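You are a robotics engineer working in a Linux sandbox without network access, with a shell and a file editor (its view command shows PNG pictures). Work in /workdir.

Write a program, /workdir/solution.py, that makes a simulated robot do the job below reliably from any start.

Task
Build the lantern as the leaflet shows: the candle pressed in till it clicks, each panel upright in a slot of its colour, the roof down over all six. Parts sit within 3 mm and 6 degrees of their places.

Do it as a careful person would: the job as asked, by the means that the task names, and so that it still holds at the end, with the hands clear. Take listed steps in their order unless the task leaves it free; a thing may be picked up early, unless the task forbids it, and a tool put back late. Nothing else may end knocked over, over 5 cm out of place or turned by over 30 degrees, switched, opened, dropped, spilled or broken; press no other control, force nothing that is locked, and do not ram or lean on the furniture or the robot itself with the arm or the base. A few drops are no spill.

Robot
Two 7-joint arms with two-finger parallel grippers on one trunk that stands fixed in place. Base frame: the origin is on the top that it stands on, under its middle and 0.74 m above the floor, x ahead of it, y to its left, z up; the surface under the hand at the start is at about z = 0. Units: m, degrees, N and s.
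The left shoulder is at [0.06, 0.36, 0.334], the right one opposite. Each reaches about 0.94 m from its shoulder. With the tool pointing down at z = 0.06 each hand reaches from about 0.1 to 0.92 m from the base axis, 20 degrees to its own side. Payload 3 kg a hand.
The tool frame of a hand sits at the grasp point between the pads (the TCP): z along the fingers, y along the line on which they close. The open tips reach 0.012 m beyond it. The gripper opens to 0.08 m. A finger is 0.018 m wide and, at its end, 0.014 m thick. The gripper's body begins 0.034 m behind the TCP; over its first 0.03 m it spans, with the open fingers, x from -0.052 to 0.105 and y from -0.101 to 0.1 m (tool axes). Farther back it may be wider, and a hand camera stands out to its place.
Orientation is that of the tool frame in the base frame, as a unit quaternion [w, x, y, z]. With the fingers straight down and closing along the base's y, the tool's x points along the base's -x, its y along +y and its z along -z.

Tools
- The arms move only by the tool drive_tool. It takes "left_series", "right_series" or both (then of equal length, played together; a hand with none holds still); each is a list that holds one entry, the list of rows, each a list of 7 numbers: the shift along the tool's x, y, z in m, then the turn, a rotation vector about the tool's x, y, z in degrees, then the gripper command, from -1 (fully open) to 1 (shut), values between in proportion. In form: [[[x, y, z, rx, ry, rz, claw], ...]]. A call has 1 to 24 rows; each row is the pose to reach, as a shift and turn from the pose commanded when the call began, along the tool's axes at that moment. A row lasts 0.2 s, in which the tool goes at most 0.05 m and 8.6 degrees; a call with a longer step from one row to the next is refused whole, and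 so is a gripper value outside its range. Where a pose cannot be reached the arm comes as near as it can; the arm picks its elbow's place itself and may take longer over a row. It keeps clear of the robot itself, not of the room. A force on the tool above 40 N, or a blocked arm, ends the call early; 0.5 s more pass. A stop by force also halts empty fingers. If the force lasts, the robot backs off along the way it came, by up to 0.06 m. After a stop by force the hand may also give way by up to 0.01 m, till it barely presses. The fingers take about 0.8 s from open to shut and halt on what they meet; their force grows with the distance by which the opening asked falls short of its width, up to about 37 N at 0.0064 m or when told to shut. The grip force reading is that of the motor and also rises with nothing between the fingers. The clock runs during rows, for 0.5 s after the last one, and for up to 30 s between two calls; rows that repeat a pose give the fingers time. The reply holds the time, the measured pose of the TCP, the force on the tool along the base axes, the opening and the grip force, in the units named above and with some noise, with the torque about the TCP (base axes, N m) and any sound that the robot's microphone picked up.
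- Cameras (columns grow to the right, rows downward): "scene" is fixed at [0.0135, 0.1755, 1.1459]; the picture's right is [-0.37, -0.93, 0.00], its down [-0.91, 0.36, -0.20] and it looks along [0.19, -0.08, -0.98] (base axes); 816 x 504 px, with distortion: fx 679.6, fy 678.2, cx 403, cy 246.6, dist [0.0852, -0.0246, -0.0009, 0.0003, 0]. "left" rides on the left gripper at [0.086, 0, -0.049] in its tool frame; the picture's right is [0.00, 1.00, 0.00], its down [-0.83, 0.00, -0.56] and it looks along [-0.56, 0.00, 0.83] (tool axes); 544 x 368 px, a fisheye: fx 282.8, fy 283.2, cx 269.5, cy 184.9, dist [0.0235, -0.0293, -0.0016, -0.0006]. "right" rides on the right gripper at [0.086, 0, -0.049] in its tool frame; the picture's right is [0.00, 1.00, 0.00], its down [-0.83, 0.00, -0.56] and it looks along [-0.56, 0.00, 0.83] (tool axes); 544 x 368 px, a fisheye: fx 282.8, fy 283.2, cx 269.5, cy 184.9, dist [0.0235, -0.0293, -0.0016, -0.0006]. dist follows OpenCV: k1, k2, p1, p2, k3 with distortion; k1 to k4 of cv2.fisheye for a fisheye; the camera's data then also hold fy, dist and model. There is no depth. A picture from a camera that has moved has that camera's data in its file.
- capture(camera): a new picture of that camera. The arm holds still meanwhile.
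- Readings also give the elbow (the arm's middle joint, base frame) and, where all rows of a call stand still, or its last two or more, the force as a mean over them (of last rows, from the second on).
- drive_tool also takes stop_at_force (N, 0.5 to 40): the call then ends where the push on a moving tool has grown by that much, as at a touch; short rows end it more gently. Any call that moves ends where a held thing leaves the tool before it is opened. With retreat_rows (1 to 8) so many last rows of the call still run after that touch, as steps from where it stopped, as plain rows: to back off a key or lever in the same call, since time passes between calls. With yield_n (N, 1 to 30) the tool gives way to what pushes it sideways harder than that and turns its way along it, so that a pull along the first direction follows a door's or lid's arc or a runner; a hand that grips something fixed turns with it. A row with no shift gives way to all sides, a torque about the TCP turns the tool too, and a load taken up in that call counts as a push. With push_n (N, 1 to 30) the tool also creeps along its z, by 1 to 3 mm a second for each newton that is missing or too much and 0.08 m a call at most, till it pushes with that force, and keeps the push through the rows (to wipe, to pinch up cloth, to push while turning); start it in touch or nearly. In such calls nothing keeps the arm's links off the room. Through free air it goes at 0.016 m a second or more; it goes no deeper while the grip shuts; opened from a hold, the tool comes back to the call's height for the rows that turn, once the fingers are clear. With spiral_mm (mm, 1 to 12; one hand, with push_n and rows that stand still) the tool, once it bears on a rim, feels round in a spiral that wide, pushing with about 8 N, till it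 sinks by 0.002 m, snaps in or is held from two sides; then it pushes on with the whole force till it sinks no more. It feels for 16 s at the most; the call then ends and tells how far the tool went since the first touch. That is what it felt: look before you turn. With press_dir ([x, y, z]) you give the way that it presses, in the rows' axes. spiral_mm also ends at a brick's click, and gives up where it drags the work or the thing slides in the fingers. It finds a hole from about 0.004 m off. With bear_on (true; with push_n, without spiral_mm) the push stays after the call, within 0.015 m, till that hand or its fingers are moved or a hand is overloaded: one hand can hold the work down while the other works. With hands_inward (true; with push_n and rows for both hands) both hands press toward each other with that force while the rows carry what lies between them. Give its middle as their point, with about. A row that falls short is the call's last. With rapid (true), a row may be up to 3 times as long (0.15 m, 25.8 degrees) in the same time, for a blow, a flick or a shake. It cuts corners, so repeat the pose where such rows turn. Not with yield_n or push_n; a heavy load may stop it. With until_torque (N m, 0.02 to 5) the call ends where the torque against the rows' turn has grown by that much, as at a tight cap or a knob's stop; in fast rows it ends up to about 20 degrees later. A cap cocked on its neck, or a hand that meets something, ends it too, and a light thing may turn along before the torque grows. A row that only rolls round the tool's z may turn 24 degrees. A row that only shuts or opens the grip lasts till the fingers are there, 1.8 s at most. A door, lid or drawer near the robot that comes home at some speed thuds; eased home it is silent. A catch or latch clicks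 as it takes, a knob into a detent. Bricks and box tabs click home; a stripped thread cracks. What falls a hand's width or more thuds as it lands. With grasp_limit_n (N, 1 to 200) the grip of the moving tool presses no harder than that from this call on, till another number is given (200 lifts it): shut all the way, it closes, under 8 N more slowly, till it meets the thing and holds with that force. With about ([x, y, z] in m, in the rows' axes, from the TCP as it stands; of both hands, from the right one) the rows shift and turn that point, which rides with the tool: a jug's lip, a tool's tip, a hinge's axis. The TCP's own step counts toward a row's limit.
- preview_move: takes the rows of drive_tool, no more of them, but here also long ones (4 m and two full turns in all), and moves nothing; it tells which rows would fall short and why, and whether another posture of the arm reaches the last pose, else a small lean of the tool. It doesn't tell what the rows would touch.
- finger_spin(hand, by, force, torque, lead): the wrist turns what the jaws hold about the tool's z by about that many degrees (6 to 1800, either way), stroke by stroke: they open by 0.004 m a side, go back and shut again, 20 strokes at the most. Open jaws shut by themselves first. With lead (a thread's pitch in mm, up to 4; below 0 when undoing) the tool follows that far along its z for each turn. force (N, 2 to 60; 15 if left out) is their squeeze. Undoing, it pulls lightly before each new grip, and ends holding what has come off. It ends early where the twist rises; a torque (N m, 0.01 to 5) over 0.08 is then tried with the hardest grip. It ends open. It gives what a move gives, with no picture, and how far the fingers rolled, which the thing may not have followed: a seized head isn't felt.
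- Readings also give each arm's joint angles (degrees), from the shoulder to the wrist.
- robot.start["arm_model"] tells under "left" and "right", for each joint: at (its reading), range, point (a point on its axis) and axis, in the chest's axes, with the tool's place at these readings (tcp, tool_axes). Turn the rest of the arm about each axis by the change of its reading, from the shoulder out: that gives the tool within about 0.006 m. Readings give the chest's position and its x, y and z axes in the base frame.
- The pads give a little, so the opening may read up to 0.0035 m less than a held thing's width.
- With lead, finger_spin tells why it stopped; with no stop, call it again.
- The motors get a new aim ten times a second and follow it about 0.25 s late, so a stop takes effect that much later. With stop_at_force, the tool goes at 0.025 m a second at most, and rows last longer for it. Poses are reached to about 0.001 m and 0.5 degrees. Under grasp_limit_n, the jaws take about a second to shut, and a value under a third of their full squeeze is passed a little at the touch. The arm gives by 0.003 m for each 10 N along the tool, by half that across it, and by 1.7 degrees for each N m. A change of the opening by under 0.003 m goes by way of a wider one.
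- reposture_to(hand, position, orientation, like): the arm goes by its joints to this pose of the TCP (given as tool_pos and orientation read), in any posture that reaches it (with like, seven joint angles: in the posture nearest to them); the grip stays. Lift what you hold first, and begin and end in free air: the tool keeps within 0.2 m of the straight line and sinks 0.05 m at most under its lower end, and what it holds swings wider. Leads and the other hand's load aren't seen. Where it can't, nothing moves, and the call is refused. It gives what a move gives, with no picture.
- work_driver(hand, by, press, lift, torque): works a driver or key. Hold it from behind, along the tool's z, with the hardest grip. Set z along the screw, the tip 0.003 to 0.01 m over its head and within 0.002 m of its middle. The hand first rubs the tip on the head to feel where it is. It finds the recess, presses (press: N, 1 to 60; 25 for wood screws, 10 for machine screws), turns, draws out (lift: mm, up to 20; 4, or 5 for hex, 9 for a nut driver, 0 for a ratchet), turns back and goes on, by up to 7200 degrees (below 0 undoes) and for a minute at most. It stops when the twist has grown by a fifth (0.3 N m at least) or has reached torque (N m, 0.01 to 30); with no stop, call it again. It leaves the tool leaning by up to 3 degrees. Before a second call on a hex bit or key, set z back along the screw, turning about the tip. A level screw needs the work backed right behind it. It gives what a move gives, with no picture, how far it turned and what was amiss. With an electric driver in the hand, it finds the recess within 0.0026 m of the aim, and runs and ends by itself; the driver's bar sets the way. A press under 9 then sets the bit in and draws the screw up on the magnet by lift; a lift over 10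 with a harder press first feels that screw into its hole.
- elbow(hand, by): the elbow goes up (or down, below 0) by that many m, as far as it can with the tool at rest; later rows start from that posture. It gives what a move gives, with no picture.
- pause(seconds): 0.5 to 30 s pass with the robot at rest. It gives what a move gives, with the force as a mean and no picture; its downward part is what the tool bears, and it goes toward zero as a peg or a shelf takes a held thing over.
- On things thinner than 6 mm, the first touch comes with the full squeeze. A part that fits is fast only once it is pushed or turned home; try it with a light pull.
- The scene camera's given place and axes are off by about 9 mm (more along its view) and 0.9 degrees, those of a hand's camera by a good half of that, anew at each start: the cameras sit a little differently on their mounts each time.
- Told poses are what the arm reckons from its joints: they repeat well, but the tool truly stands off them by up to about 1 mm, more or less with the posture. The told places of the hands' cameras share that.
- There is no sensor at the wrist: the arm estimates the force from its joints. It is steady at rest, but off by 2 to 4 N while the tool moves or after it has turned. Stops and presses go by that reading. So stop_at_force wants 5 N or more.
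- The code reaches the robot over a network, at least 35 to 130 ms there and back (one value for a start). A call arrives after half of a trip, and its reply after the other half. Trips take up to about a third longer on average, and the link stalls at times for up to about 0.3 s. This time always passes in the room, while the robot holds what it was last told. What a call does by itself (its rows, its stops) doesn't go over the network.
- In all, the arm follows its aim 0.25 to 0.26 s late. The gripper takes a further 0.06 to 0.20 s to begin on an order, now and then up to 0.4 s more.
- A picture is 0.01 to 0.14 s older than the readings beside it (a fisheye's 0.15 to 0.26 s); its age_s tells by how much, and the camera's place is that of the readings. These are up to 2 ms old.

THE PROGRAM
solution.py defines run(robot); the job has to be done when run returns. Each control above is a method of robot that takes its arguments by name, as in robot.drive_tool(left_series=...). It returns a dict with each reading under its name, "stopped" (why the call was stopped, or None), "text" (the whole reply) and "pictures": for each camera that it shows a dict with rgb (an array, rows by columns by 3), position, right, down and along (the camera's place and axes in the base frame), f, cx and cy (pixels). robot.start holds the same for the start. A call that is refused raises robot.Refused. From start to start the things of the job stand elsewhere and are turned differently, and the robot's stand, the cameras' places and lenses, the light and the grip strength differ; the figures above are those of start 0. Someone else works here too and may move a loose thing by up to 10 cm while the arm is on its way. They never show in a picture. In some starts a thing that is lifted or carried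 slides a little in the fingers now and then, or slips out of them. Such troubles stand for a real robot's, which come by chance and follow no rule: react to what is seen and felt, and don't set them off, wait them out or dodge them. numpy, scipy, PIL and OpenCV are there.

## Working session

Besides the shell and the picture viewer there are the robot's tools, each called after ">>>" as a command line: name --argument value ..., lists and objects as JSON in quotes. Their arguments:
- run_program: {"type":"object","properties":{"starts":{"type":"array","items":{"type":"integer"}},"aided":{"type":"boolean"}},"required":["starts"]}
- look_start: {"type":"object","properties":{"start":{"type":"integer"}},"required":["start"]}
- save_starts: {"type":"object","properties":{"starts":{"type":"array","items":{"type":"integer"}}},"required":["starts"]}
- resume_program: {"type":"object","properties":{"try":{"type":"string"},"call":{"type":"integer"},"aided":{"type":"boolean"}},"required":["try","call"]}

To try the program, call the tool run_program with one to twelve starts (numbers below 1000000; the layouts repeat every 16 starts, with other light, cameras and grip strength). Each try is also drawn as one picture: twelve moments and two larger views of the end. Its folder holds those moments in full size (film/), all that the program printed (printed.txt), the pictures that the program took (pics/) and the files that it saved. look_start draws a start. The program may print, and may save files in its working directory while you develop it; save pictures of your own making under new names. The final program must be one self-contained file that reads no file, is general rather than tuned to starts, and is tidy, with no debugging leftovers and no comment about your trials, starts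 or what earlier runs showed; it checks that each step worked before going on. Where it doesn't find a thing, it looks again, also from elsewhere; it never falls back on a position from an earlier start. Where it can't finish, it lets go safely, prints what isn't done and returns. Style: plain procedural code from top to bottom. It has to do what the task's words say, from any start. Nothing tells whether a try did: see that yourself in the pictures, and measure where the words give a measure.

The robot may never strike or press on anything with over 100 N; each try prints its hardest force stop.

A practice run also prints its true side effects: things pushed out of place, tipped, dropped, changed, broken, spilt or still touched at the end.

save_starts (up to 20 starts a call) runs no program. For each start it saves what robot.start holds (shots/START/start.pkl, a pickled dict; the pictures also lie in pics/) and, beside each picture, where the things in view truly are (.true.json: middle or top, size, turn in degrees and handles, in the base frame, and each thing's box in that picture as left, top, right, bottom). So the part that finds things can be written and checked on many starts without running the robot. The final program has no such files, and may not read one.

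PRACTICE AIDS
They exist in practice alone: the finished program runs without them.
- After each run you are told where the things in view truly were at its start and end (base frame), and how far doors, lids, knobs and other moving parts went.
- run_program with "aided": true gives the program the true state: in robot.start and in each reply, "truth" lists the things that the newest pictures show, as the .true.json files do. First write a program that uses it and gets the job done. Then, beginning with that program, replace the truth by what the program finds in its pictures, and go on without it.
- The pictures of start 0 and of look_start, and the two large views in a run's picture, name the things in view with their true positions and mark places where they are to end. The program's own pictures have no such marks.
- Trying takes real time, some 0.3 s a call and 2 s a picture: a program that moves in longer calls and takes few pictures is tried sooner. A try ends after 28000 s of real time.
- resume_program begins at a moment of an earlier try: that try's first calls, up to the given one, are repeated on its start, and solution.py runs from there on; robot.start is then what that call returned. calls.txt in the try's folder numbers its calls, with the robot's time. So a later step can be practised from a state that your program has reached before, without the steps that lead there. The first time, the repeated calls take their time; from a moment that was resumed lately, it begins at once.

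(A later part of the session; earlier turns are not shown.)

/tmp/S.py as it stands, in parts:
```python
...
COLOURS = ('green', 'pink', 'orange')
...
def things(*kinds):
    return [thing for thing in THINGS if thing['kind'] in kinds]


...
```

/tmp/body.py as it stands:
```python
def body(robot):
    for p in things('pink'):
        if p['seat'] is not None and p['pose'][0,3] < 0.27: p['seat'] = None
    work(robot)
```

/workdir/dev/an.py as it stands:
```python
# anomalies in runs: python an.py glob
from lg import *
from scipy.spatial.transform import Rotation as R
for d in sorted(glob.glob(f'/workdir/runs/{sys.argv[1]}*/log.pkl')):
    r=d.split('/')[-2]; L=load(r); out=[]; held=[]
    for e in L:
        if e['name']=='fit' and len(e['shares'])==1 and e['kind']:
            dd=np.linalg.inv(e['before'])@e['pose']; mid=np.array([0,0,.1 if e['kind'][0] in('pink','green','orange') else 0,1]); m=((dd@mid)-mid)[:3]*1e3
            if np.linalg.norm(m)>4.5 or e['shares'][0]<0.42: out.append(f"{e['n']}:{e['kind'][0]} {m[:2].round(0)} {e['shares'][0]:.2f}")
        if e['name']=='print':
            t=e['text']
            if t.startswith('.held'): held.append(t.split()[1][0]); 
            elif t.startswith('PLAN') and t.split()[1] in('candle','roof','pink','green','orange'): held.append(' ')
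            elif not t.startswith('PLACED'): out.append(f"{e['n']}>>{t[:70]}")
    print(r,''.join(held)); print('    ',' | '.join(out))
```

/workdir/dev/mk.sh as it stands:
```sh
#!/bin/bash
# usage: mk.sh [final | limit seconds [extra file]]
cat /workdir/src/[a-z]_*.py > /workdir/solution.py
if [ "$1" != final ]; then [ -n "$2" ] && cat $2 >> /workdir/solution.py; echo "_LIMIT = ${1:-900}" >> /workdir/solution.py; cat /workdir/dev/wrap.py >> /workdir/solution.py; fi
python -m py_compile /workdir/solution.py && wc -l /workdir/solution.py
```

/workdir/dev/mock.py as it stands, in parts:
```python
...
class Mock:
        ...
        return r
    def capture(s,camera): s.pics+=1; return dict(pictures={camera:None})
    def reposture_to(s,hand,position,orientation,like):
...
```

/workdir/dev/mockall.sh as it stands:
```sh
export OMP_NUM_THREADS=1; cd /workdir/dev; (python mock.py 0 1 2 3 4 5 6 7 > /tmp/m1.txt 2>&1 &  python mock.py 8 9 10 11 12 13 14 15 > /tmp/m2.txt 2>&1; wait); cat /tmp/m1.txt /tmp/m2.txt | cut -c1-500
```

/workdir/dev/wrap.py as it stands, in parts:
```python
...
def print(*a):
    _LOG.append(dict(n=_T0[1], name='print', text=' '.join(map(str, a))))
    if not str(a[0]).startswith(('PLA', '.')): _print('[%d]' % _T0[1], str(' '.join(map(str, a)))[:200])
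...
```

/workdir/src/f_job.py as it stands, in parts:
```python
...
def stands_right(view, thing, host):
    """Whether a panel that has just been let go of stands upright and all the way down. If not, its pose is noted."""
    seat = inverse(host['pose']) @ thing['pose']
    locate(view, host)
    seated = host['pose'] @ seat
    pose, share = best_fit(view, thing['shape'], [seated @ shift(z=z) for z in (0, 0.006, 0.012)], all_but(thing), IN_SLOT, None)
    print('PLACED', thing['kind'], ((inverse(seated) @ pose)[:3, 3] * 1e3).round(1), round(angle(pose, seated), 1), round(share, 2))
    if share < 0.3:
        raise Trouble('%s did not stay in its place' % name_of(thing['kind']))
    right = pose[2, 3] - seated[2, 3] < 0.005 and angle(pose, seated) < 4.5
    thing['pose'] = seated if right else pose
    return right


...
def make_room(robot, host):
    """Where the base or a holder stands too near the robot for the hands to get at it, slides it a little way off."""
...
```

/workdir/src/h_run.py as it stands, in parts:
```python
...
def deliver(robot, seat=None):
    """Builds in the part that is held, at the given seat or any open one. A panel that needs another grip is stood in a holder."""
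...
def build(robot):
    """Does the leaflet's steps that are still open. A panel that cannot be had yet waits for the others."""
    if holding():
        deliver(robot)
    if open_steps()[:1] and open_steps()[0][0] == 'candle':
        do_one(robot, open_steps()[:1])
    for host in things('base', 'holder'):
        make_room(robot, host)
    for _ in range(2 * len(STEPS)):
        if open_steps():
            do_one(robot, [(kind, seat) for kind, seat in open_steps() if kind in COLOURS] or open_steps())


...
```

>>> resume_program --try "022_start101" --call 244

```text
start 101: the program ran to its end; ended at 435 s after 16 calls; force stops 0; side effects: none; picture: runs/026_start101/film.png
truly, at the start (base frame, m): lantern base middle [0.295, -0.192, 0.012], turned -87.0 degrees; pink panel middle [0.109, 0.056, 0.064], turned -111.0 degrees; green panel middle [0.39, 0.179, 0.064], turned -105.0 degrees; pink panel middle [0.368, 0.095, 0.064], turned -105.0 degrees; orange panel middle [0.347, 0.012, 0.064], turned -105.0 degrees; green panel middle [0.14, 0.137, 0.064], turned -111.0 degrees; lantern roof middle [0.29, -0.431, 0.034], turned -180.0 degrees; battery candle middle [0.083, -0.162, 0.02], turned 39.0 degrees; candle carton middle [0.59, 0.335, 0.035], turned -84.0 degrees; leaflet middle [0.556, -0.207, 0.133], turned -87.0 degrees; panel holder middle [0.368, 0.095, 0.012], turned -105.0 degrees; lantern kit carton middle [0.58, -0.595, 0.075], turned -94.0 degrees
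truly, at the end (base frame, m): lantern base middle [0.291, -0.193, 0.012], turned -87.0 degrees; pink panel middle [0.239, -0.196, 0.064], turned -87.0 degrees; orange panel middle [0.315, -0.146, 0.064], turned -27.0 degrees; green panel middle [0.319, -0.237, 0.064], turned -147.0 degrees; pink panel middle [0.344, -0.189, 0.064], turned -87.0 degrees; orange panel middle [0.267, -0.24, 0.064], turned 153.0 degrees; green panel middle [0.17, 0.126, 0.064], turned -111.0 degrees; lantern roof middle [0.29, -0.431, 0.034], turned -180.0 degrees; battery candle middle [0.291, -0.193, 0.026], turned 12.0 degrees; leaflet middle [0.556, -0.207, 0.133], turned -87.0 degrees; panel holder middle [0.169, 0.126, 0.012], turned -110.0 degrees; panel holder middle [0.367, 0.096, 0.012], turned -104.0 degrees; lantern kit carton middle [0.58, -0.595, 0.075], turned -94.0 degrees; gift card carton middle [0.59, -0.945, 0.055], turned -86.0 degrees; cardamom box middle [0.27, -1.115, 0.01], turned -96.0 degrees; saffron box middle [0.15, -1.095, 0.01], turned -82.0 degrees
calls 16 wall 12 began 13:57:27 built 6
```

```bash
cd /workdir/dev; python lg.py 026_start101 0 40 | cut -c1-200
```

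```text
1 drive l [0.2125, -0.1965, 0.1556] F [2.2, 1.6, -0.1] op 0.0164 t 417.6  
2 drive l [0.2405, -0.1954, 0.1371] F [-0.4, -1.3, -0.6] op 0.0164 t 418.7  
3 drive l [0.2121, -0.1975, 0.1528] F [0.4, 0.8, -0.8] op 0.0164 t 419.7  
4 pause r [0.2915, -0.7816, 0.2576] F [-0.5, 1.1, 0.2] op 0.0164 t 420.7  
5 capture left
5    fit ['base'] [ 292.7 -192.5    0. ] 93.4 d [ 0.3 -0.   0. ] [0.  0.  0.1] [0.85]
5    fit ['pink'] [ 240.6 -196.3   13.2] 92.9 d [-0.8  0.   7.2] [-1.8  8.  -0.3] [0.79]
5    >> PLACED pink [-0.8  0.   7.2] 8.2 0.79
6 drive l [0.2122, -0.1974, 0.1524] F [0.4, 0.4, -0.3] op 0.0236 t 422.1  
7 drive l [0.2372, -0.1833, 0.1424] F [-0.6, -0.8, -0.3] op 0.0236 t 424.1  
8 drive l [0.2365, -0.1821, 0.1138] F [1.2, -0.7, 2.5] op 0.0236 t 426.1  
9 drive l [0.2367, -0.1821, 0.114] F [2.7, -0.1, 1.3] op 0.0036 t 427.2  
10 drive l [0.2403, -0.1956, 0.1089] F [-1.3, 0.1, 6.1] op 0.0036 t 429.6  
11 drive l [0.2401, -0.1955, 0.1088] F [-1.6, -0.1, -1.3] op 0.0164 t 430.9  
12 drive l [0.2409, -0.1951, 0.1336] F [-0.4, -1.3, -2.3] op 0.0164 t 431.9  
13 drive l [0.2123, -0.1968, 0.1518] F [-0.3, 0.0, -1.0] op 0.0164 t 432.9  
14 pause r [0.2915, -0.7816, 0.2576] F [-1.0, 0.4, -0.4] op 0.0164 t 433.9  
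15 capture left
15    fit ['base'] [ 290. -192.    0.] 93.5 d [0.7 2.6 0. ] [-0.   0.   0.2] [0.84]
15    fit ['pink'] [ 237.9 -196.4    9.1] 93.3 d [-1.2  0.   3.1] [-0.4  0.9 -0.2] [0.72]
15    >> PLACED pink [-1.2  0.   3.1] 1.0 0.72
16 drive l [0.212, -0.1977, 0.1705] F [0.6, 1.1, -0.9] op 0.0164 t 435.1  
```

```bash
cd /workdir; sed -i 's/right = pose\[2, 3\] - seated\[2, 3\] < 0.005 and angle(pose, seated) < 4.5/right = pose[2, 3] - seated[2, 3] < 0.007 and angle(pose, seated) < 4/' src/f_job.py; python - <<'E'
s=open('/workdir/src/h_run.py').read()
s=s.replace('''    for host in things('base', 'holder'):
        make_room(robot, host)
''','''    if not any(panel['fallen'] for panel in things(*COLOURS)):
        for host in things('base', 'holder'):
            make_room(robot, host)
''')
open('/workdir/src/h_run.py','w').write(s)
E
cd dev; python lg.py 024_start110 96 112 | cut -c1-170; cat > b2.py <<'E'
def body(robot):
    try:
        deliver(robot)
    except Trouble as t:
        print(t)
E
```

```text
96 repos l [0.4067, 0.0647, 0.2459] F [-1.6, -1.4, 1.0] op 0.0236 t 192.3  stops so far: 1, the hardest at 40 N
97 drive l [0.4065, 0.0659, 0.1522] F [1.3, -0.1, -1.5] op 0.0236 t 197.0  stops so far: 1, the hardest at 40 N
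98 capture left
98    fit ['pink'] [434.3  69.2   6. ] 100.0 d [-0.8 -0.9  0. ] [-0.4 -0.   0. ] [0.74]
99 drive l [0.4348, 0.0694, 0.137] F [-0.9, 0.5, 1.0] op 0.0236 t 199.4  stops so far: 1, the hardest at 40 N
100 drive l [0.4348, 0.0692, 0.1069] F [-0.1, -1.0, -0.3] op 0.0236 t 201.6  stops so far: 1, the hardest at 40 N
101 drive l [0.4347, 0.0692, 0.107] F [-0.2, -1.2, -0.3] op 0.0034 t 202.8  stops so far: 1, the hardest at 40 N
102 drive l [0.4345, 0.0693, 0.1366] F [1.0, -0.7, -0.8] op 0.0034 t 204.0  stops so far: 1, the hardest at 40 N
103 drive l [0.4065, 0.0644, 0.2465] F [1.0, -0.3, -0.4] op 0.0032 t 205.7  stops so far: 1, the hardest at 40 N
104 repos r [0.2912, -0.7821, 0.2575] F [-1.3, 1.4, 1.0] op 0.0154 t 208.7  stops so far: 1, the hardest at 40 N
105 repos l [0.285, -0.0706, 0.2458] F [0.8, -0.9, -0.1] op 0.0032 t 210.7  stops so far: 1, the hardest at 40 N
106 drive l [0.2859, -0.0706, 0.1521] F [-0.4, 0.2, 0.6] op 0.0032 t 215.5  stops so far: 1, the hardest at 40 N
107 capture left
107    fit ['pink'] [286.4 -70.4  51.1] 127.1 d [-0.  -0.4  0. ] [0.1 0.  0. ] [0.75]
107    >> .held pink [ 0.0052 -0.0004 -0.0022] 2.9561157175482755 0.9999999999999998
107    fit ['base'] [ 220.7 -119.4   -0. ] 127.0 d [-0.3  0.8  0. ] [0.  0.  0.1] [0.73]
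108 drive l [0.2617, -0.0886, 0.1397] F [1.0, 0.0, -0.6] op 0.0032 t 217.9  stops so far: 1, the hardest at 40 N
109 drive l [0.2619, -0.0876, 0.1352] F [-0.6, 1.4, 2.6] op 0.0032 t 219.1 stopped in row 2 (left hand): the force on the tool changed by as much as was asked; the comman
110 drive l [0.2619, -0.088, 0.1352] F [0.1, 0.1, -0.2] op 0.0032 t 220.2 stopped in row 2 (left hand): the force on the tool changed by as much as was asked; the command
110    >> the left hand did not get through
111 drive l [0.2617, -0.088, 0.2999] F [0.2, -0.5, -2.4] op 0.0032 t 222.0  stops so far: 1, the hardest at 40 N
112 repos l [0.2997, -0.0395, 0.41] F [1.2, -3.0, -0.5] op 0.0032 t 223.7  stops so far: 1, the hardest at 40 N
```

```bash
cd /workdir/dev; python res.py 024_start110 107 b2.py 900
```

```text
1604 /workdir/solution.py
```

>>> resume_program --try "024_start110" --call 107

```text
start 110: the program ran to its end; ended at 234 s after 13 calls; force stops 1, the hardest at 40 N; side effects: none; picture: runs/027_start110/film.png
truly, at the start (base frame, m): lantern base middle [0.221, -0.119, 0.012], turned -53.0 degrees; pink panel middle [0.243, 0.074, 0.064], turned -79.0 degrees; orange panel middle [0.211, 0.243, 0.064], turned -79.0 degrees; green panel middle [0.418, 0.155, 0.064], turned -79.0 degrees; pink panel middle [0.434, 0.071, 0.064], turned -79.0 degrees; orange panel middle [0.45, -0.014, 0.064], turned -79.0 degrees; green panel middle [0.227, 0.159, 0.064], turned -79.0 degrees; lantern roof middle [0.359, -0.457, 0.034], turned -137.0 degrees; battery candle middle [0.206, -0.256, 0.02], turned 173.0 degrees; leaflet middle [0.599, -0.165, 0.133], turned -90.0 degrees; candle carton middle [0.64, 0.335, 0.035], turned -84.0 degrees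; panel holder middle [0.434, 0.071, 0.012], turned -79.0 degrees; lantern kit carton middle [0.63, -0.595, 0.075], turned -94.0 degrees; panel holder middle [0.227, 0.159, 0.012], turned -79.0 degrees
truly, at the end (base frame, m): lantern base middle [0.221, -0.119, 0.012], turned -53.0 degrees; pink panel middle [0.243, 0.074, 0.064], turned -79.0 degrees; orange panel middle [0.215, -0.066, 0.064], turned 7.0 degrees; green panel middle [0.419, 0.155, 0.064], turned -79.0 degrees; pink panel middle [0.262, -0.087, 0.064], turned -53.0 degrees; orange panel middle [0.45, -0.014, 0.064], turned -79.0 degrees; green panel middle [0.227, 0.159, 0.064], turned -79.0 degrees; lantern roof middle [0.359, -0.457, 0.034], turned -137.0 degrees; battery candle middle [0.221, -0.119, 0.026], turned 180.0 degrees; panel holder middle [0.434, 0.071, 0.012], turned -79.0 degrees; panel holder middle [0.227, 0.159, 0.012], turned -79.0 degrees; leaflet middle [0.599, -0.165, 0.133], turned -90.0 degrees; saffron box middle [0.2, -1.095, 0.01], turned -82.0 degrees; cardamom box middle [0.32, -1.115, 0.01], turned -96.0 degrees; lantern kit carton middle [0.63, -0.595, 0.075], turned -94.0 degrees; gift card carton middle [0.64, -0.945, 0.055], turned -86.0 degrees
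calls 13 wall 17 began 14:00:52 built 3
```

```bash
cd /workdir/dev; python lg.py 027_start110 0 40 | cut -c1-170; sed -i 's/    def capture(s,camera)/    def pause(s,seconds): s.clock+=seconds; return s.reply()\n    def capture(s,camera)/' mock.py; time bash mockall.sh
```

```text
1 repos l [0.2855, -0.0703, 0.2464] F [0.9, 0.6, -1.0] op 0.0032 t 216.8  stops so far: 1, the hardest at 40 N
2 drive l [0.2846, -0.0705, 0.151] F [-1.0, 0.3, 1.2] op 0.0032 t 221.4  stops so far: 1, the hardest at 40 N
3 pause r [0.291, -0.782, 0.2578] F [1.1, 3.7, 1.2] op 0.0154 t 222.5  stops so far: 1, the hardest at 40 N
4 capture left
4    fit ['pink'] [284.8 -70.4  50.2] 126.6 d [-0.  -0.2  0. ] [0.1 0.  0. ] [0.77]
4    fit ['pink'] [284.4 -70.1  37.3] 126.6 d [-0.   0.2 -0. ] [ 0.1 -0.  -0. ] [0.95]
4    >> .held pink [ 0.0006 -0.     -0.0129] 0.3919447959327939 0.9974196
4    fit ['base'] [ 220.5 -119.3   -0. ] 127.0 d [-0.1  0.8  0. ] [ 0.  -0.   0.1] [0.67]
5 drive l [0.2617, -0.0883, 0.1503] F [1.2, -0.2, 0.3] op 0.0032 t 224.7  stops so far: 1, the hardest at 40 N
6 drive l [0.2622, -0.0882, 0.1411] F [-0.4, -0.4, -0.1] op 0.0032 t 226.0  stops so far: 1, the hardest at 40 N
7 drive l [0.2622, -0.0883, 0.1198] F [-0.9, -0.1, 0.3] op 0.0032 t 228.6 stopped in row 10 (left hand): the force on the tool changed by as much as was asked; the comman
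8 drive l [0.2621, -0.0874, 0.1197] F [0.0, 0.9, -0.1] op 0.0162 t 229.6  stops so far: 1, the hardest at 40 N
9 drive l [0.2625, -0.0881, 0.1369] F [0.8, -0.4, -0.6] op 0.0162 t 230.5  stops so far: 1, the hardest at 40 N
10 drive l [0.2839, -0.0709, 0.152] F [-0.5, 0.3, -0.9] op 0.0162 t 231.5  stops so far: 1, the hardest at 40 N
11 pause r [0.2911, -0.7819, 0.2578] F [-0.3, 0.4, 1.4] op 0.0154 t 232.6  stops so far: 1, the hardest at 40 N
12 capture left
12    fit ['base'] [ 220.8 -119.2   -0. ] 127.0 d [-0.2 -0.3  0. ] [ 0. -0. -0.] [0.8]
12    fit ['pink'] [262.5 -87.8   7.4] 127.1 d [ 0.1 -0.   1.4] [0.5 0.3 0.1] [0.65]
12    >> PLACED pink [ 0.1 -0.   1.4] 0.6 0.65
13 drive l [0.2847, -0.0711, 0.1705] F [0.0, 0.0, -1.3] op 0.0162 t 233.8  stops so far: 1, the hardest at 40 N
0 built 8 calls 236 pics 38 clock 331 cpu 28 l1.2 {holder [ 3.5 20.   0.4] [0.03  0.001] -12 5.1} r0.7 r0.5 l3.2 r2.0 r0.3 r0.6 l1.4 []
1 built 8 calls 229 pics 36 clock 330 cpu 23 r2.1 r1.6 r0.7 r3.5 l1.2 l1.8 r1.4 l1.8 []
2 built 8 calls 217 pics 36 clock 302 cpu 26 l1.4 l0.7 r1.1 r0.6 r1.1 r0.4 r1.1 l1.1 []
3 built 8 calls 220 pics 36 clock 310 cpu 26 r1.4 r0.9 l1.1 l0.7 l0.5 l0.6 r1.3 l2.5 []
4 built 8 calls 239 pics 38 clock 333 cpu 49 r1.4 {base [ 0.9 20.   2.8  0.2  0.1  0.2] [0.046 0.   ] 0 6.0} r1.5 l1.4 r2.7 r0.4 r0.9 r0.4 l1.5 []
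5 built 8 calls 241 pics 38 clock 343 cpu 34 l3.7 {holder [ 2.3 20.   5.6] [ 0.028 -0.011] 12 5.6} l0.9 l0.7 r3.8 r2.2 l1.5 l0.8 l1.8 []
6 built 8 calls 213 pics 36 clock 303 cpu 29 l0.5 l0.4 l0.5 r1.0 r0.6 l0.8 l1.1 r1.3 []
7 built 8 calls 220 pics 36 clock 314 cpu 25 l1.8 r2.5 l1.3 l1.3 l1.5 l1.0 r3.0 r1.7 []
8 built 8 calls 231 pics 38 clock 330 cpu 37 l0.6 {base [20.  20.   3.1  0.2  0.3  0.4] [0.061 0.035] 0 13.8} l1.7 l3.0 r1.7 r1.5 l1.1 l3.6 r2.9 []
9 built 8 calls 239 pics 38 clock 344 cpu 45 l1.3 {base [ 3.4  0.4  0.2  0.3 20.  20. ] [0.061 0.035] 0 14.5} r3.7 l1.3 r2.7 l0.8 l2.9 l4.8 r2.1 []
10 built 8 calls 245 pics 38 clock 356 cpu 30 r1.5 {holder [ 0.3 20.   0.2] [0.014 0.004] -12 4.7} l1.4 r1.8 r1.1 r3.4 r1.4 l3.6 l4.9 ['there is no free way for the right arm']
11 built 8 calls 223 pics 36 clock 315 cpu 24 l1.7 r0.9 r0.7 r1.7 l0.8 r1.2 r0.5 l1.9 []
12 built 8 calls 219 pics 36 clock 317 cpu 25 l0.2 l0.5 l0.4 l0.9 r3.6 l0.9 l1.6 r2.6 []
13 built 8 calls 216 pics 36 clock 301 cpu 23 l1.3 r1.2 r0.8 r1.2 l0.9 l0.5 l0.7 l2.4 []
14 built 8 calls 223 pics 36 clock 315 cpu 23 l0.9 l0.5 l2.3 r4.5 r1.6 l1.3 l0.4 l1.8 []
15 built 8 calls 237 pics 38 clock 338 cpu 50 l3.2 {base [ 0.2  0.2  0.2  0.2  0.2 20. ] [0.025 0.   ] 0 3.9} l0.4 l3.1 r2.5 r6.0 l1.4 l5.1 r2.5 []
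real	4m18.320s
user	8m3.793s
sys	0m10.603s
```

```bash
cd /workdir/dev; ./mk.sh 3000; grep -c "_restore" ../solution.py; ls ../runs | tail -3
```

```text
1583 /workdir/solution.py
0
025_start101
026_start101
027_start110
```

>>> run_program --starts '[112,113,114,115,116,117]'

```text
start 112: the program ran to its end; ended at 716 s after 431 calls; force stops 0; side effects: none; picture: runs/028_start112/film.png
truly, at the start (base frame, m): lantern base middle [0.354, 0.045, 0.012], turned -178.0 degrees; pink panel middle [0.252, 0.201, 0.064], turned -88.0 degrees; orange panel middle [0.247, 0.373, 0.064], turned -88.0 degrees; green panel middle [0.374, 0.426, 0.064], turned -89.0 degrees; pink panel middle [0.376, 0.34, 0.064], turned -89.0 degrees; orange panel middle [0.378, 0.254, 0.064], turned -89.0 degrees; green panel middle [0.25, 0.287, 0.064], turned -88.0 degrees; lantern roof middle [0.337, -0.39, 0.034], turned 140.0 degrees; leaflet middle [0.603, 0.053, 0.133], turned -87.0 degrees; candle carton middle [0.64, 0.485, 0.035], turned -84.0 degrees; panel holder middle [0.376, 0.34, 0.012], turned -89.0 degrees; panel holder middle [0.25, 0.287, 0.012], turned -88.0 degrees
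truly, at the end (base frame, m): lantern base middle [0.354, 0.046, 0.012], turned -177.0 degrees; pink panel middle [0.351, 0.098, 0.064], turned -177.0 degrees; orange panel middle [0.246, 0.373, 0.064], turned -88.0 degrees; green panel middle [0.31, 0.018, 0.064], turned 123.0 degrees; pink panel middle [0.356, -0.007, 0.064], turned -177.0 degrees; orange panel middle [0.4, 0.021, 0.064], turned -117.0 degrees; green panel middle [0.398, 0.074, 0.064], turned 123.0 degrees; lantern roof middle [0.337, -0.39, 0.034], turned 140.0 degrees; battery candle middle [0.354, 0.046, 0.026], turned -176.0 degrees; salt cup middle [0.28, 0.95, 0.018], turned -90.0 degrees; chili cup middle [0.37, 0.935, 0.018], turned -90.0 degrees; turmeric cup middle [0.35, 1.025, 0.018], turned -90.0 degrees; leaflet middle [0.603, 0.053, 0.133], turned -87.0 degrees; panel holder middle [0.249, 0.287, 0.012], turned -88.0 degrees; cumin cup middle [0.435, 1.065, 0.018], turned -90.0 degrees
[253] neither hand can get the orange panel
[281] neither hand can get the orange panel
[307] neither hand can get the orange panel
[331] neither hand can get the orange panel
[357] neither hand can get the orange panel
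[381] neither hand can get the orange panel
[407] neither hand can get the orange panel
[431] neither hand can get the orange panel
[431] Not done: the orange panel, the roof.
calls 431 wall 622 began 14:21:39 built 6

start 113: the program ran to its end; ended at 471 s after 270 calls; force stops 0; side effects: none; picture: runs/028_start113/film.png
truly, at the start (base frame, m): lantern base middle [0.27, -0.077, 0.012], turned 100.0 degrees; pink panel middle [0.14, 0.003, 0.064], turned -90.0 degrees; orange panel middle [0.138, 0.175, 0.064], turned -90.0 degrees; green panel middle [0.291, 0.244, 0.064], turned -85.0 degrees; pink panel middle [0.299, 0.158, 0.064], turned -85.0 degrees; orange panel middle [0.306, 0.073, 0.064], turned -85.0 degrees; green panel middle [0.139, 0.089, 0.064], turned -90.0 degrees; lantern roof middle [0.231, -0.32, 0.034], turned -148.0 degrees; battery candle middle [0.299, -0.474, 0.02], turned -98.0 degrees; leaflet middle [0.559, -0.159, 0.133], turned -91.0 degrees; candle carton middle [0.59, 0.335, 0.035], turned -84.0 degrees; lantern kit carton middle [0.58, -0.595, 0.075], turned -94.0 degrees; panel holder middle [0.299, 0.158, 0.012], turned -85.0 degrees
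truly, at the end (base frame, m): lantern base middle [0.268, -0.077, 0.012], turned 100.0 degrees; pink panel middle [0.216, -0.086, 0.064], turned -81.0 degrees; orange panel middle [0.286, -0.028, 0.064], turned 159.0 degrees; green panel middle [0.235, -0.037, 0.064], turned -141.0 degrees; pink panel middle [0.32, -0.069, 0.064], turned -80.0 degrees; orange panel middle [0.249, -0.126, 0.064], turned 160.0 degrees; green panel middle [0.301, -0.118, 0.064], turned -140.0 degrees; lantern roof middle [0.268, -0.077, 0.147], turned -141.0 degrees; panel holder middle [0.139, 0.089, 0.012], turned -90.0 degrees; panel holder middle [0.316, 0.16, 0.012], turned -81.0 degrees; lantern kit carton middle [0.58, -0.595, 0.075], turned -94.0 degrees; gift card carton middle [0.59, -0.945, 0.055], turned -86.0 degrees; leaflet middle [0.559, -0.159, 0.133], turned -91.0 degrees; cardamom box middle [0.27, -1.115, 0.01], turned -96.0 degrees; saffron box middle [0.15, -1.095, 0.01], turned -82.0 degrees
[139] the right arm refused to move: it found no way there; nothing moved
[141] the right arm refused to move: it found no way there; nothing moved
calls 270 wall 447 began 14:21:11 built 8

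start 114: the program ran to its end; ended at 716 s after 410 calls; force stops 0; side effects: none; picture: runs/028_start114/film.png
truly, at the start (base frame, m): lantern base middle [0.247, -0.003, 0.012], turned -104.0 degrees; pink panel middle [0.277, 0.166, 0.064], turned -93.0 degrees; orange panel middle [0.286, 0.338, 0.064], turned -93.0 degrees; green panel middle [0.388, 0.345, 0.064], turned -90.0 degrees; pink panel middle [0.388, 0.259, 0.064], turned -90.0 degrees; orange panel middle [0.389, 0.173, 0.064], turned -90.0 degrees; green panel middle [0.281, 0.252, 0.064], turned -93.0 degrees; lantern roof middle [0.179, -0.23, 0.034], turned -178.0 degrees; battery candle middle [0.395, 0.01, 0.02], turned -23.0 degrees; leaflet middle [0.555, 0.097, 0.133], turned -87.0 degrees; panel holder middle [0.388, 0.259, 0.012], turned -90.0 degrees; panel holder middle [0.281, 0.252, 0.012], turned -93.0 degrees; candle carton middle [0.64, 0.485, 0.035], turned -84.0 degrees
truly, at the end (base frame, m): lantern base middle [0.247, -0.004, 0.012], turned -105.0 degrees; pink panel middle [0.196, 0.01, 0.064], turned -105.0 degrees; orange panel middle [0.284, 0.033, 0.064], turned -45.0 degrees; green panel middle [0.233, 0.047, 0.064], turned -165.0 degrees; pink panel middle [0.298, -0.018, 0.064], turned -105.0 degrees; orange panel middle [0.21, -0.041, 0.064], turned 135.0 degrees; green panel middle [0.26, -0.054, 0.064], turned -165.0 degrees; lantern roof middle [0.246, -0.004, 0.147], turned -165.0 degrees; cardamom box middle [0.32, -0.965, 0.01], turned -96.0 degrees; saffron box middle [0.2, -0.945, 0.01], turned -82.0 degrees; panel holder middle [0.281, 0.252, 0.012], turned -93.0 degrees; panel holder middle [0.387, 0.259, 0.012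], turned -89.0 degrees; leaflet middle [0.555, 0.097, 0.133], turned -87.0 degrees; gift card carton middle [0.64, -0.795, 0.055], turned -86.0 degrees
[110] the candle is not where it was
[352] the roof slipped out of the fingers
calls 410 wall 652 began 14:21:14 built 8

start 115: the program ran to its end; ended at 462 s after 265 calls; force stops 0; side effects: none; picture: runs/028_start115/film.png
truly, at the start (base frame, m): lantern base middle [0.343, -0.218, 0.012], turned -19.0 degrees; pink panel middle [0.205, -0.001, 0.064], turned -95.0 degrees; orange panel middle [0.22, 0.171, 0.064], turned -95.0 degrees; green panel middle [0.428, 0.209, 0.064], turned -116.0 degrees; pink panel middle [0.39, 0.132, 0.064], turned -116.0 degrees; orange panel middle [0.352, 0.054, 0.064], turned -116.0 degrees; green panel middle [0.213, 0.085, 0.064], turned -95.0 degrees; lantern roof middle [0.256, -0.431, 0.034], turned 99.0 degrees; battery candle middle [0.442, -0.395, 0.02], turned -163.0 degrees; leaflet middle [0.596, -0.15, 0.133], turned -86.0 degrees; panel holder middle [0.39, 0.132, 0.012], turned -116.0 degrees; lantern kit carton middle [0.63, -0.595, 0.075], turned -94.0 degrees; candle carton middle [0.64, 0.335, 0.035], turned -84.0 degrees; panel holder middle [0.213, 0.085, 0.012], turned -95.0 degrees
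truly, at the end (base frame, m): lantern base middle [0.342, -0.22, 0.012], turned -20.0 degrees; pink panel middle [0.324, -0.269, 0.064], turned -20.0 degrees; orange panel middle [0.375, -0.26, 0.064], turned -140.0 degrees; green panel middle [0.29, -0.229, 0.064], turned 100.0 degrees; pink panel middle [0.359, -0.17, 0.064], turned 160.0 degrees; orange panel middle [0.308, -0.179, 0.064], turned -140.0 degrees; green panel middle [0.393, -0.211, 0.064], turned -80.0 degrees; lantern roof middle [0.342, -0.219, 0.147], turned 41.0 degrees; leaflet middle [0.596, -0.15, 0.133], turned -86.0 degrees; panel holder middle [0.213, 0.085, 0.012], turned -95.0 degrees; panel holder middle [0.389, 0.132, 0.012], turned -116.0 degrees; saffron box middle [0.2, -1.095, 0.01], turned -82.0 degrees; cardamom box middle [0.32, -1.115, 0.01], turned -96.0 degrees; lantern kit carton middle [0.63, -0.595, 0.075], turned -94.0 degrees; gift card carton middle [0.64, -0.945, 0.055], turned -86.0 degrees
calls 265 wall 421 began 14:21:15 built 8

start 116: the program ran to its end; ended at 591 s after 344 calls; force stops 0; side effects: none; picture: runs/028_start116/film.png
truly, at the start (base frame, m): lantern base middle [0.186, 0.055, 0.012], turned -81.0 degrees; pink panel middle [0.232, 0.22, 0.064], turned -114.0 degrees; orange panel middle [0.303, 0.377, 0.064], turned -114.0 degrees; green panel middle [0.399, 0.311, 0.064], turned -79.0 degrees; pink panel middle [0.416, 0.227, 0.064], turned -79.0 degrees; orange panel middle [0.432, 0.143, 0.064], turned -79.0 degrees; green panel middle [0.267, 0.298, 0.064], turned -114.0 degrees; lantern roof middle [0.312, -0.322, 0.034], turned -147.0 degrees; battery candle middle [0.417, -0.058, 0.02], turned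 -47.0 degrees; leaflet middle [0.59, -0.001, 0.133], turned -89.0 degrees; panel holder middle [0.416, 0.227, 0.012], turned -79.0 degrees; candle carton middle [0.64, 0.485, 0.035], turned -84.0 degrees; panel holder middle [0.267, 0.298, 0.012], turned -114.0 degrees
truly, at the end (base frame, m): lantern base middle [0.209, 0.054, 0.012], turned -81.0 degrees; pink panel middle [0.158, 0.047, 0.064], turned -81.0 degrees; orange panel middle [0.191, 0.005, 0.064], turned 159.0 degrees; green panel middle [0.176, 0.095, 0.064], turned -141.0 degrees; pink panel middle [0.261, 0.062, 0.064], turned -81.0 degrees; green panel middle [0.242, 0.013, 0.064], turned -141.0 degrees; lantern roof middle [0.209, 0.054, 0.147], turned 159.0 degrees; saffron box middle [0.2, -0.945, 0.01], turned -82.0 degrees; cardamom box middle [0.32, -0.965, 0.01], turned -96.0 degrees; panel holder middle [0.266, 0.298, 0.012], turned -114.0 degrees; panel holder middle [0.417, 0.227, 0.012], turned -78.0 degrees
[233] neither hand can get the pink panel
[290] the right arm refused to move: it found no way there; nothing moved
[292] the right arm refused to move: it found no way there; nothing moved
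calls 344 wall 519 began 14:21:38 built 8

start 117: the program ran to its end; ended at 501 s after 283 calls; force stops 0; side effects: none; picture: runs/028_start117/film.png
truly, at the start (base frame, m): lantern base middle [0.295, -0.192, 0.012], turned -87.0 degrees; pink panel middle [0.109, 0.056, 0.064], turned -111.0 degrees; orange panel middle [0.171, 0.217, 0.064], turned -111.0 degrees; green panel middle [0.39, 0.179, 0.064], turned -105.0 degrees; pink panel middle [0.368, 0.095, 0.064], turned -105.0 degrees; orange panel middle [0.347, 0.012, 0.064], turned -105.0 degrees; green panel middle [0.14, 0.137, 0.064], turned -111.0 degrees; lantern roof middle [0.29, -0.431, 0.034], turned -180.0 degrees; battery candle middle [0.083, -0.162, 0.02], turned 39.0 degrees; leaflet middle [0.556, -0.207, 0.133], turned -87.0 degrees; candle carton middle [0.59, 0.335, 0.035], turned -84.0 degrees; panel holder middle [0.368, 0.095, 0.012], turned -105.0 degrees; lantern kit carton middle [0.58, -0.595, 0.075], turned -94.0 degrees
truly, at the end (base frame, m): lantern base middle [0.295, -0.192, 0.012], turned -87.0 degrees; pink panel middle [0.242, -0.194, 0.064], turned -87.0 degrees; orange panel middle [0.318, -0.145, 0.064], turned -27.0 degrees; green panel middle [0.324, -0.236, 0.064], turned -147.0 degrees; pink panel middle [0.347, -0.189, 0.064], turned -87.0 degrees; orange panel middle [0.271, -0.239, 0.064], turned 153.0 degrees; green panel middle [0.266, -0.148, 0.064], turned -147.0 degrees; lantern roof middle [0.295, -0.192, 0.147], turned -147.0 degrees; battery candle middle [0.295, -0.192, 0.026], turned 17.0 degrees; chili cup middle [0.32, 0.785, 0.018], turned -90.0 degrees; panel holder middle [0.368, 0.095, 0.012],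 turned -105.0 degrees; panel holder middle [0.169, 0.127, 0.012], turned -99.0 degrees; leaflet middle [0.556, -0.207, 0.133], turned -87.0 degrees
calls 283 wall 459 began 14:21:15 built 8
```

```bash
cd /workdir/dev; python lg.py 028_start112 | grep -E ">>" | grep -v -E "\.held|PLACED" | cut -c1-170; echo; python lg.py 028_start116 | grep -E ">>" | grep -v -E "\.held|PLACED" | cut -c1-170; python an.py 028 | cut -c1-600
```

```text
72    >> PLAN fallen green [0.249 0.286 0.066] 0.22
83    >> PLAN examine green [0.251 0.287 0.063] [-0.  0.  1.] 0.53 [0.87 0.91 0.74]
83    >> PLAN candle [ 0.158 -0.108] left 1.6
106    >> PLAN pick green 3.9 right [0.    0.    0.102] 0.0035
134    >> PLAN orange [0.379 0.255] right 0.4
157    >> PLAN pink [0.376 0.34 ] right 0.5
183    >> PLAN green [0.376 0.426] left 3.5
210    >> PLAN orange [0.249 0.373] left inf
210    >> PLAN pink [0.253 0.201] right 0.9
253    >> PLAN orange [0.249 0.373] left inf
253    >> neither hand can get the orange panel
281    >> PLAN drag holder [20] [0.015 0.   ] -12 3.7
281    >> PLAN drag holder [20] [0.03  0.001] -12 3.8
281    >> PLAN drag holder [20] [0.03  0.001] 0 4.7
281    >> PLAN orange [0.247 0.374] left inf
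281    >> neither hand can get the orange panel
307    >> PLAN drag holder [20] [0.015 0.   ] -12 3.7
307    >> PLAN drag holder [20] [0.03  0.001] -12 3.9
307    >> PLAN drag holder [20] [0.03  0.001] 0 4.7
307    >> PLAN orange [0.247 0.373] left inf
307    >> neither hand can get the orange panel
331    >> PLAN drag holder [20] [0.015 0.   ] -12 3.7
331    >> PLAN drag holder [20] [0.03  0.001] -12 3.8
331    >> PLAN drag holder [20] [0.03  0.001] 0 4.7
331    >> PLAN orange [0.247 0.373] left inf
331    >> neither hand can get the orange panel
357    >> PLAN drag holder [20] [0.015 0.   ] -12 3.7
357    >> PLAN drag holder [20] [0.03  0.001] -12 3.9
357    >> PLAN drag holder [20] [0.03  0.001] 0 4.6
357    >> PLAN orange [0.247 0.373] left inf
357    >> neither hand can get the orange panel
381    >> PLAN drag holder [20] [0.015 0.   ] -12 3.6
381    >> PLAN drag holder [20] [0.03  0.001] -12 3.8
381    >> PLAN drag holder [20] [0.03  0.001] 0 4.7
381    >> PLAN orange [0.247 0.372] left inf
381    >> neither hand can get the orange panel
407    >> PLAN drag holder [20] [0.015 0.   ] -12 3.7
407    >> PLAN drag holder [20] [0.03  0.001] -12 3.9
407    >> PLAN drag holder [20] [0.03  0.001] 0 4.7
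407    >> PLAN orange [0.247 0.372] left inf
407    >> neither hand can get the orange panel
431    >> PLAN drag holder [20] [0.015 0.   ] -12 3.7
431    >> PLAN drag holder [20] [0.03  0.001] -12 3.8
431    >> PLAN drag holder [20] [0.03  0.001] 0 4.8
431    >> PLAN orange [0.247 0.373] left inf
431    >> neither hand can get the orange panel
431    >> Not done: the orange panel, the roof.

75    >> PLAN fallen green [0.268 0.297 0.066] 0.21
84    >> PLAN examine green [0.267 0.298 0.062] [ 0. -0.  1.] 0.54 [0.97 0.89 0.86]
84    >> PLAN candle [ 0.416 -0.058] left 1.2
105    >> PLAN pick green 2.6 right [0.    0.    0.102] 0.0035
133    >> PLAN orange [0.432 0.142] right 0.5
157    >> PLAN pink [0.415 0.227] right 0.4
180    >> PLAN orange [0.302 0.376] right 1.9
207    >> PLAN pink [0.231 0.22 ] left inf
207    >> PLAN green [0.399 0.311] right 3.4
233    >> PLAN pink [0.231 0.22 ] left inf
233    >> neither hand can get the pink panel
263    >> PLAN drag base [20] [0.025 0.   ] 0 3.5
277    >> PLAN pink [0.232 0.219] right 4.8
290    >> the right arm refused to move: it found no way there; nothing moved
292    >> the right arm refused to move: it found no way there; nothing moved
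307    >> PLAN roof [ 0.312 -0.322] left 1.6
028_start112  cg o p g  ppp        
     72>>PLAN fallen green [0.249 0.286 0.066] 0.22 | 83>>PLAN examine green [0.251 0.287 0.063] [-0.  0.  1.] 0.53 [0.87 0.91 0 | 106>>PLAN pick green 3.9 right [0.    0.    0.102] 0.0035 | 115:green [-6.  1.] 0.87 | 253>>neither hand can get the orange panel | 281>>PLAN drag holder [20] [0.015 0.   ] -12 3.7 | 281>>PLAN drag holder [20] [0.03  0.001] -12 3.8 | 281>>PLAN drag holder [20] [0.03  0.001] 0 4.7 | 281>>neither hand can get the orange panel | 307>>PLAN drag holder [20] [0.015 0.   ] -12 3.7 | 307>>PLAN drag holder [20] [0.03  0.001] -12 3.9 | 307>>PLAN drag holder [20] [0.03  0.001
028_start113  c o p g o p g r
     139>>the right arm refused to move: it found no way there; nothing moved | 141>>the right arm refused to move: it found no way there; nothing moved | 184:orange [ 2. -1.] 0.56 | 218:green [  5. -11.] 0.48
028_start114   c o p g o p g  r
     74>>PLAN fallen green [0.28  0.252 0.068] 0.19 | 83>>PLAN examine green [0.281 0.252 0.062] [0. 0. 1.] 0.5 [0.88 0.77 0.73] | 83>>PLAN fallen pink [0.276 0.167 0.069] 0.22 | 92>>PLAN examine pink [0.275 0.166 0.062] [-0.    0.02  1.  ] 0.43 [0.57 0 | 92>>PLAN fallen orange [0.287 0.337 0.062] 0.19 | 102>>PLAN examine orange [0.284 0.338 0.061] [-0.    0.01  1.  ] 0.54 [0.77 | 110:candle [0. 0.] 0.00 | 110>>the candle is not where it was | 352>>the roof slipped out of the fingers
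028_start115  c o p g o pp g r
     
028_start116  cg o p o  g  p r
     75>>PLAN fallen green [0.268 0.297 0.066] 0.21 | 84>>PLAN examine green [0.267 0.298 0.062] [ 0. -0.  1.] 0.54 [0.97 0.89 0 | 105>>PLAN pick green 2.6 right [0.    0.    0.102] 0.0035 | 233>>neither hand can get the pink panel | 263>>PLAN drag base [20] [0.025 0.   ] 0 3.5 | 290>>the right arm refused to move: it found no way there; nothing moved | 292>>the right arm refused to move: it found no way there; nothing moved
028_start117  c o p g o pp g r
     73>>PLAN drag holder [ 2.3  5.8 20. ] [ 0.028 -0.011] 12 5.6 | 168:green [-0.  0.] 0.30 | 191:orange [ 0. -0.] 0.52
```

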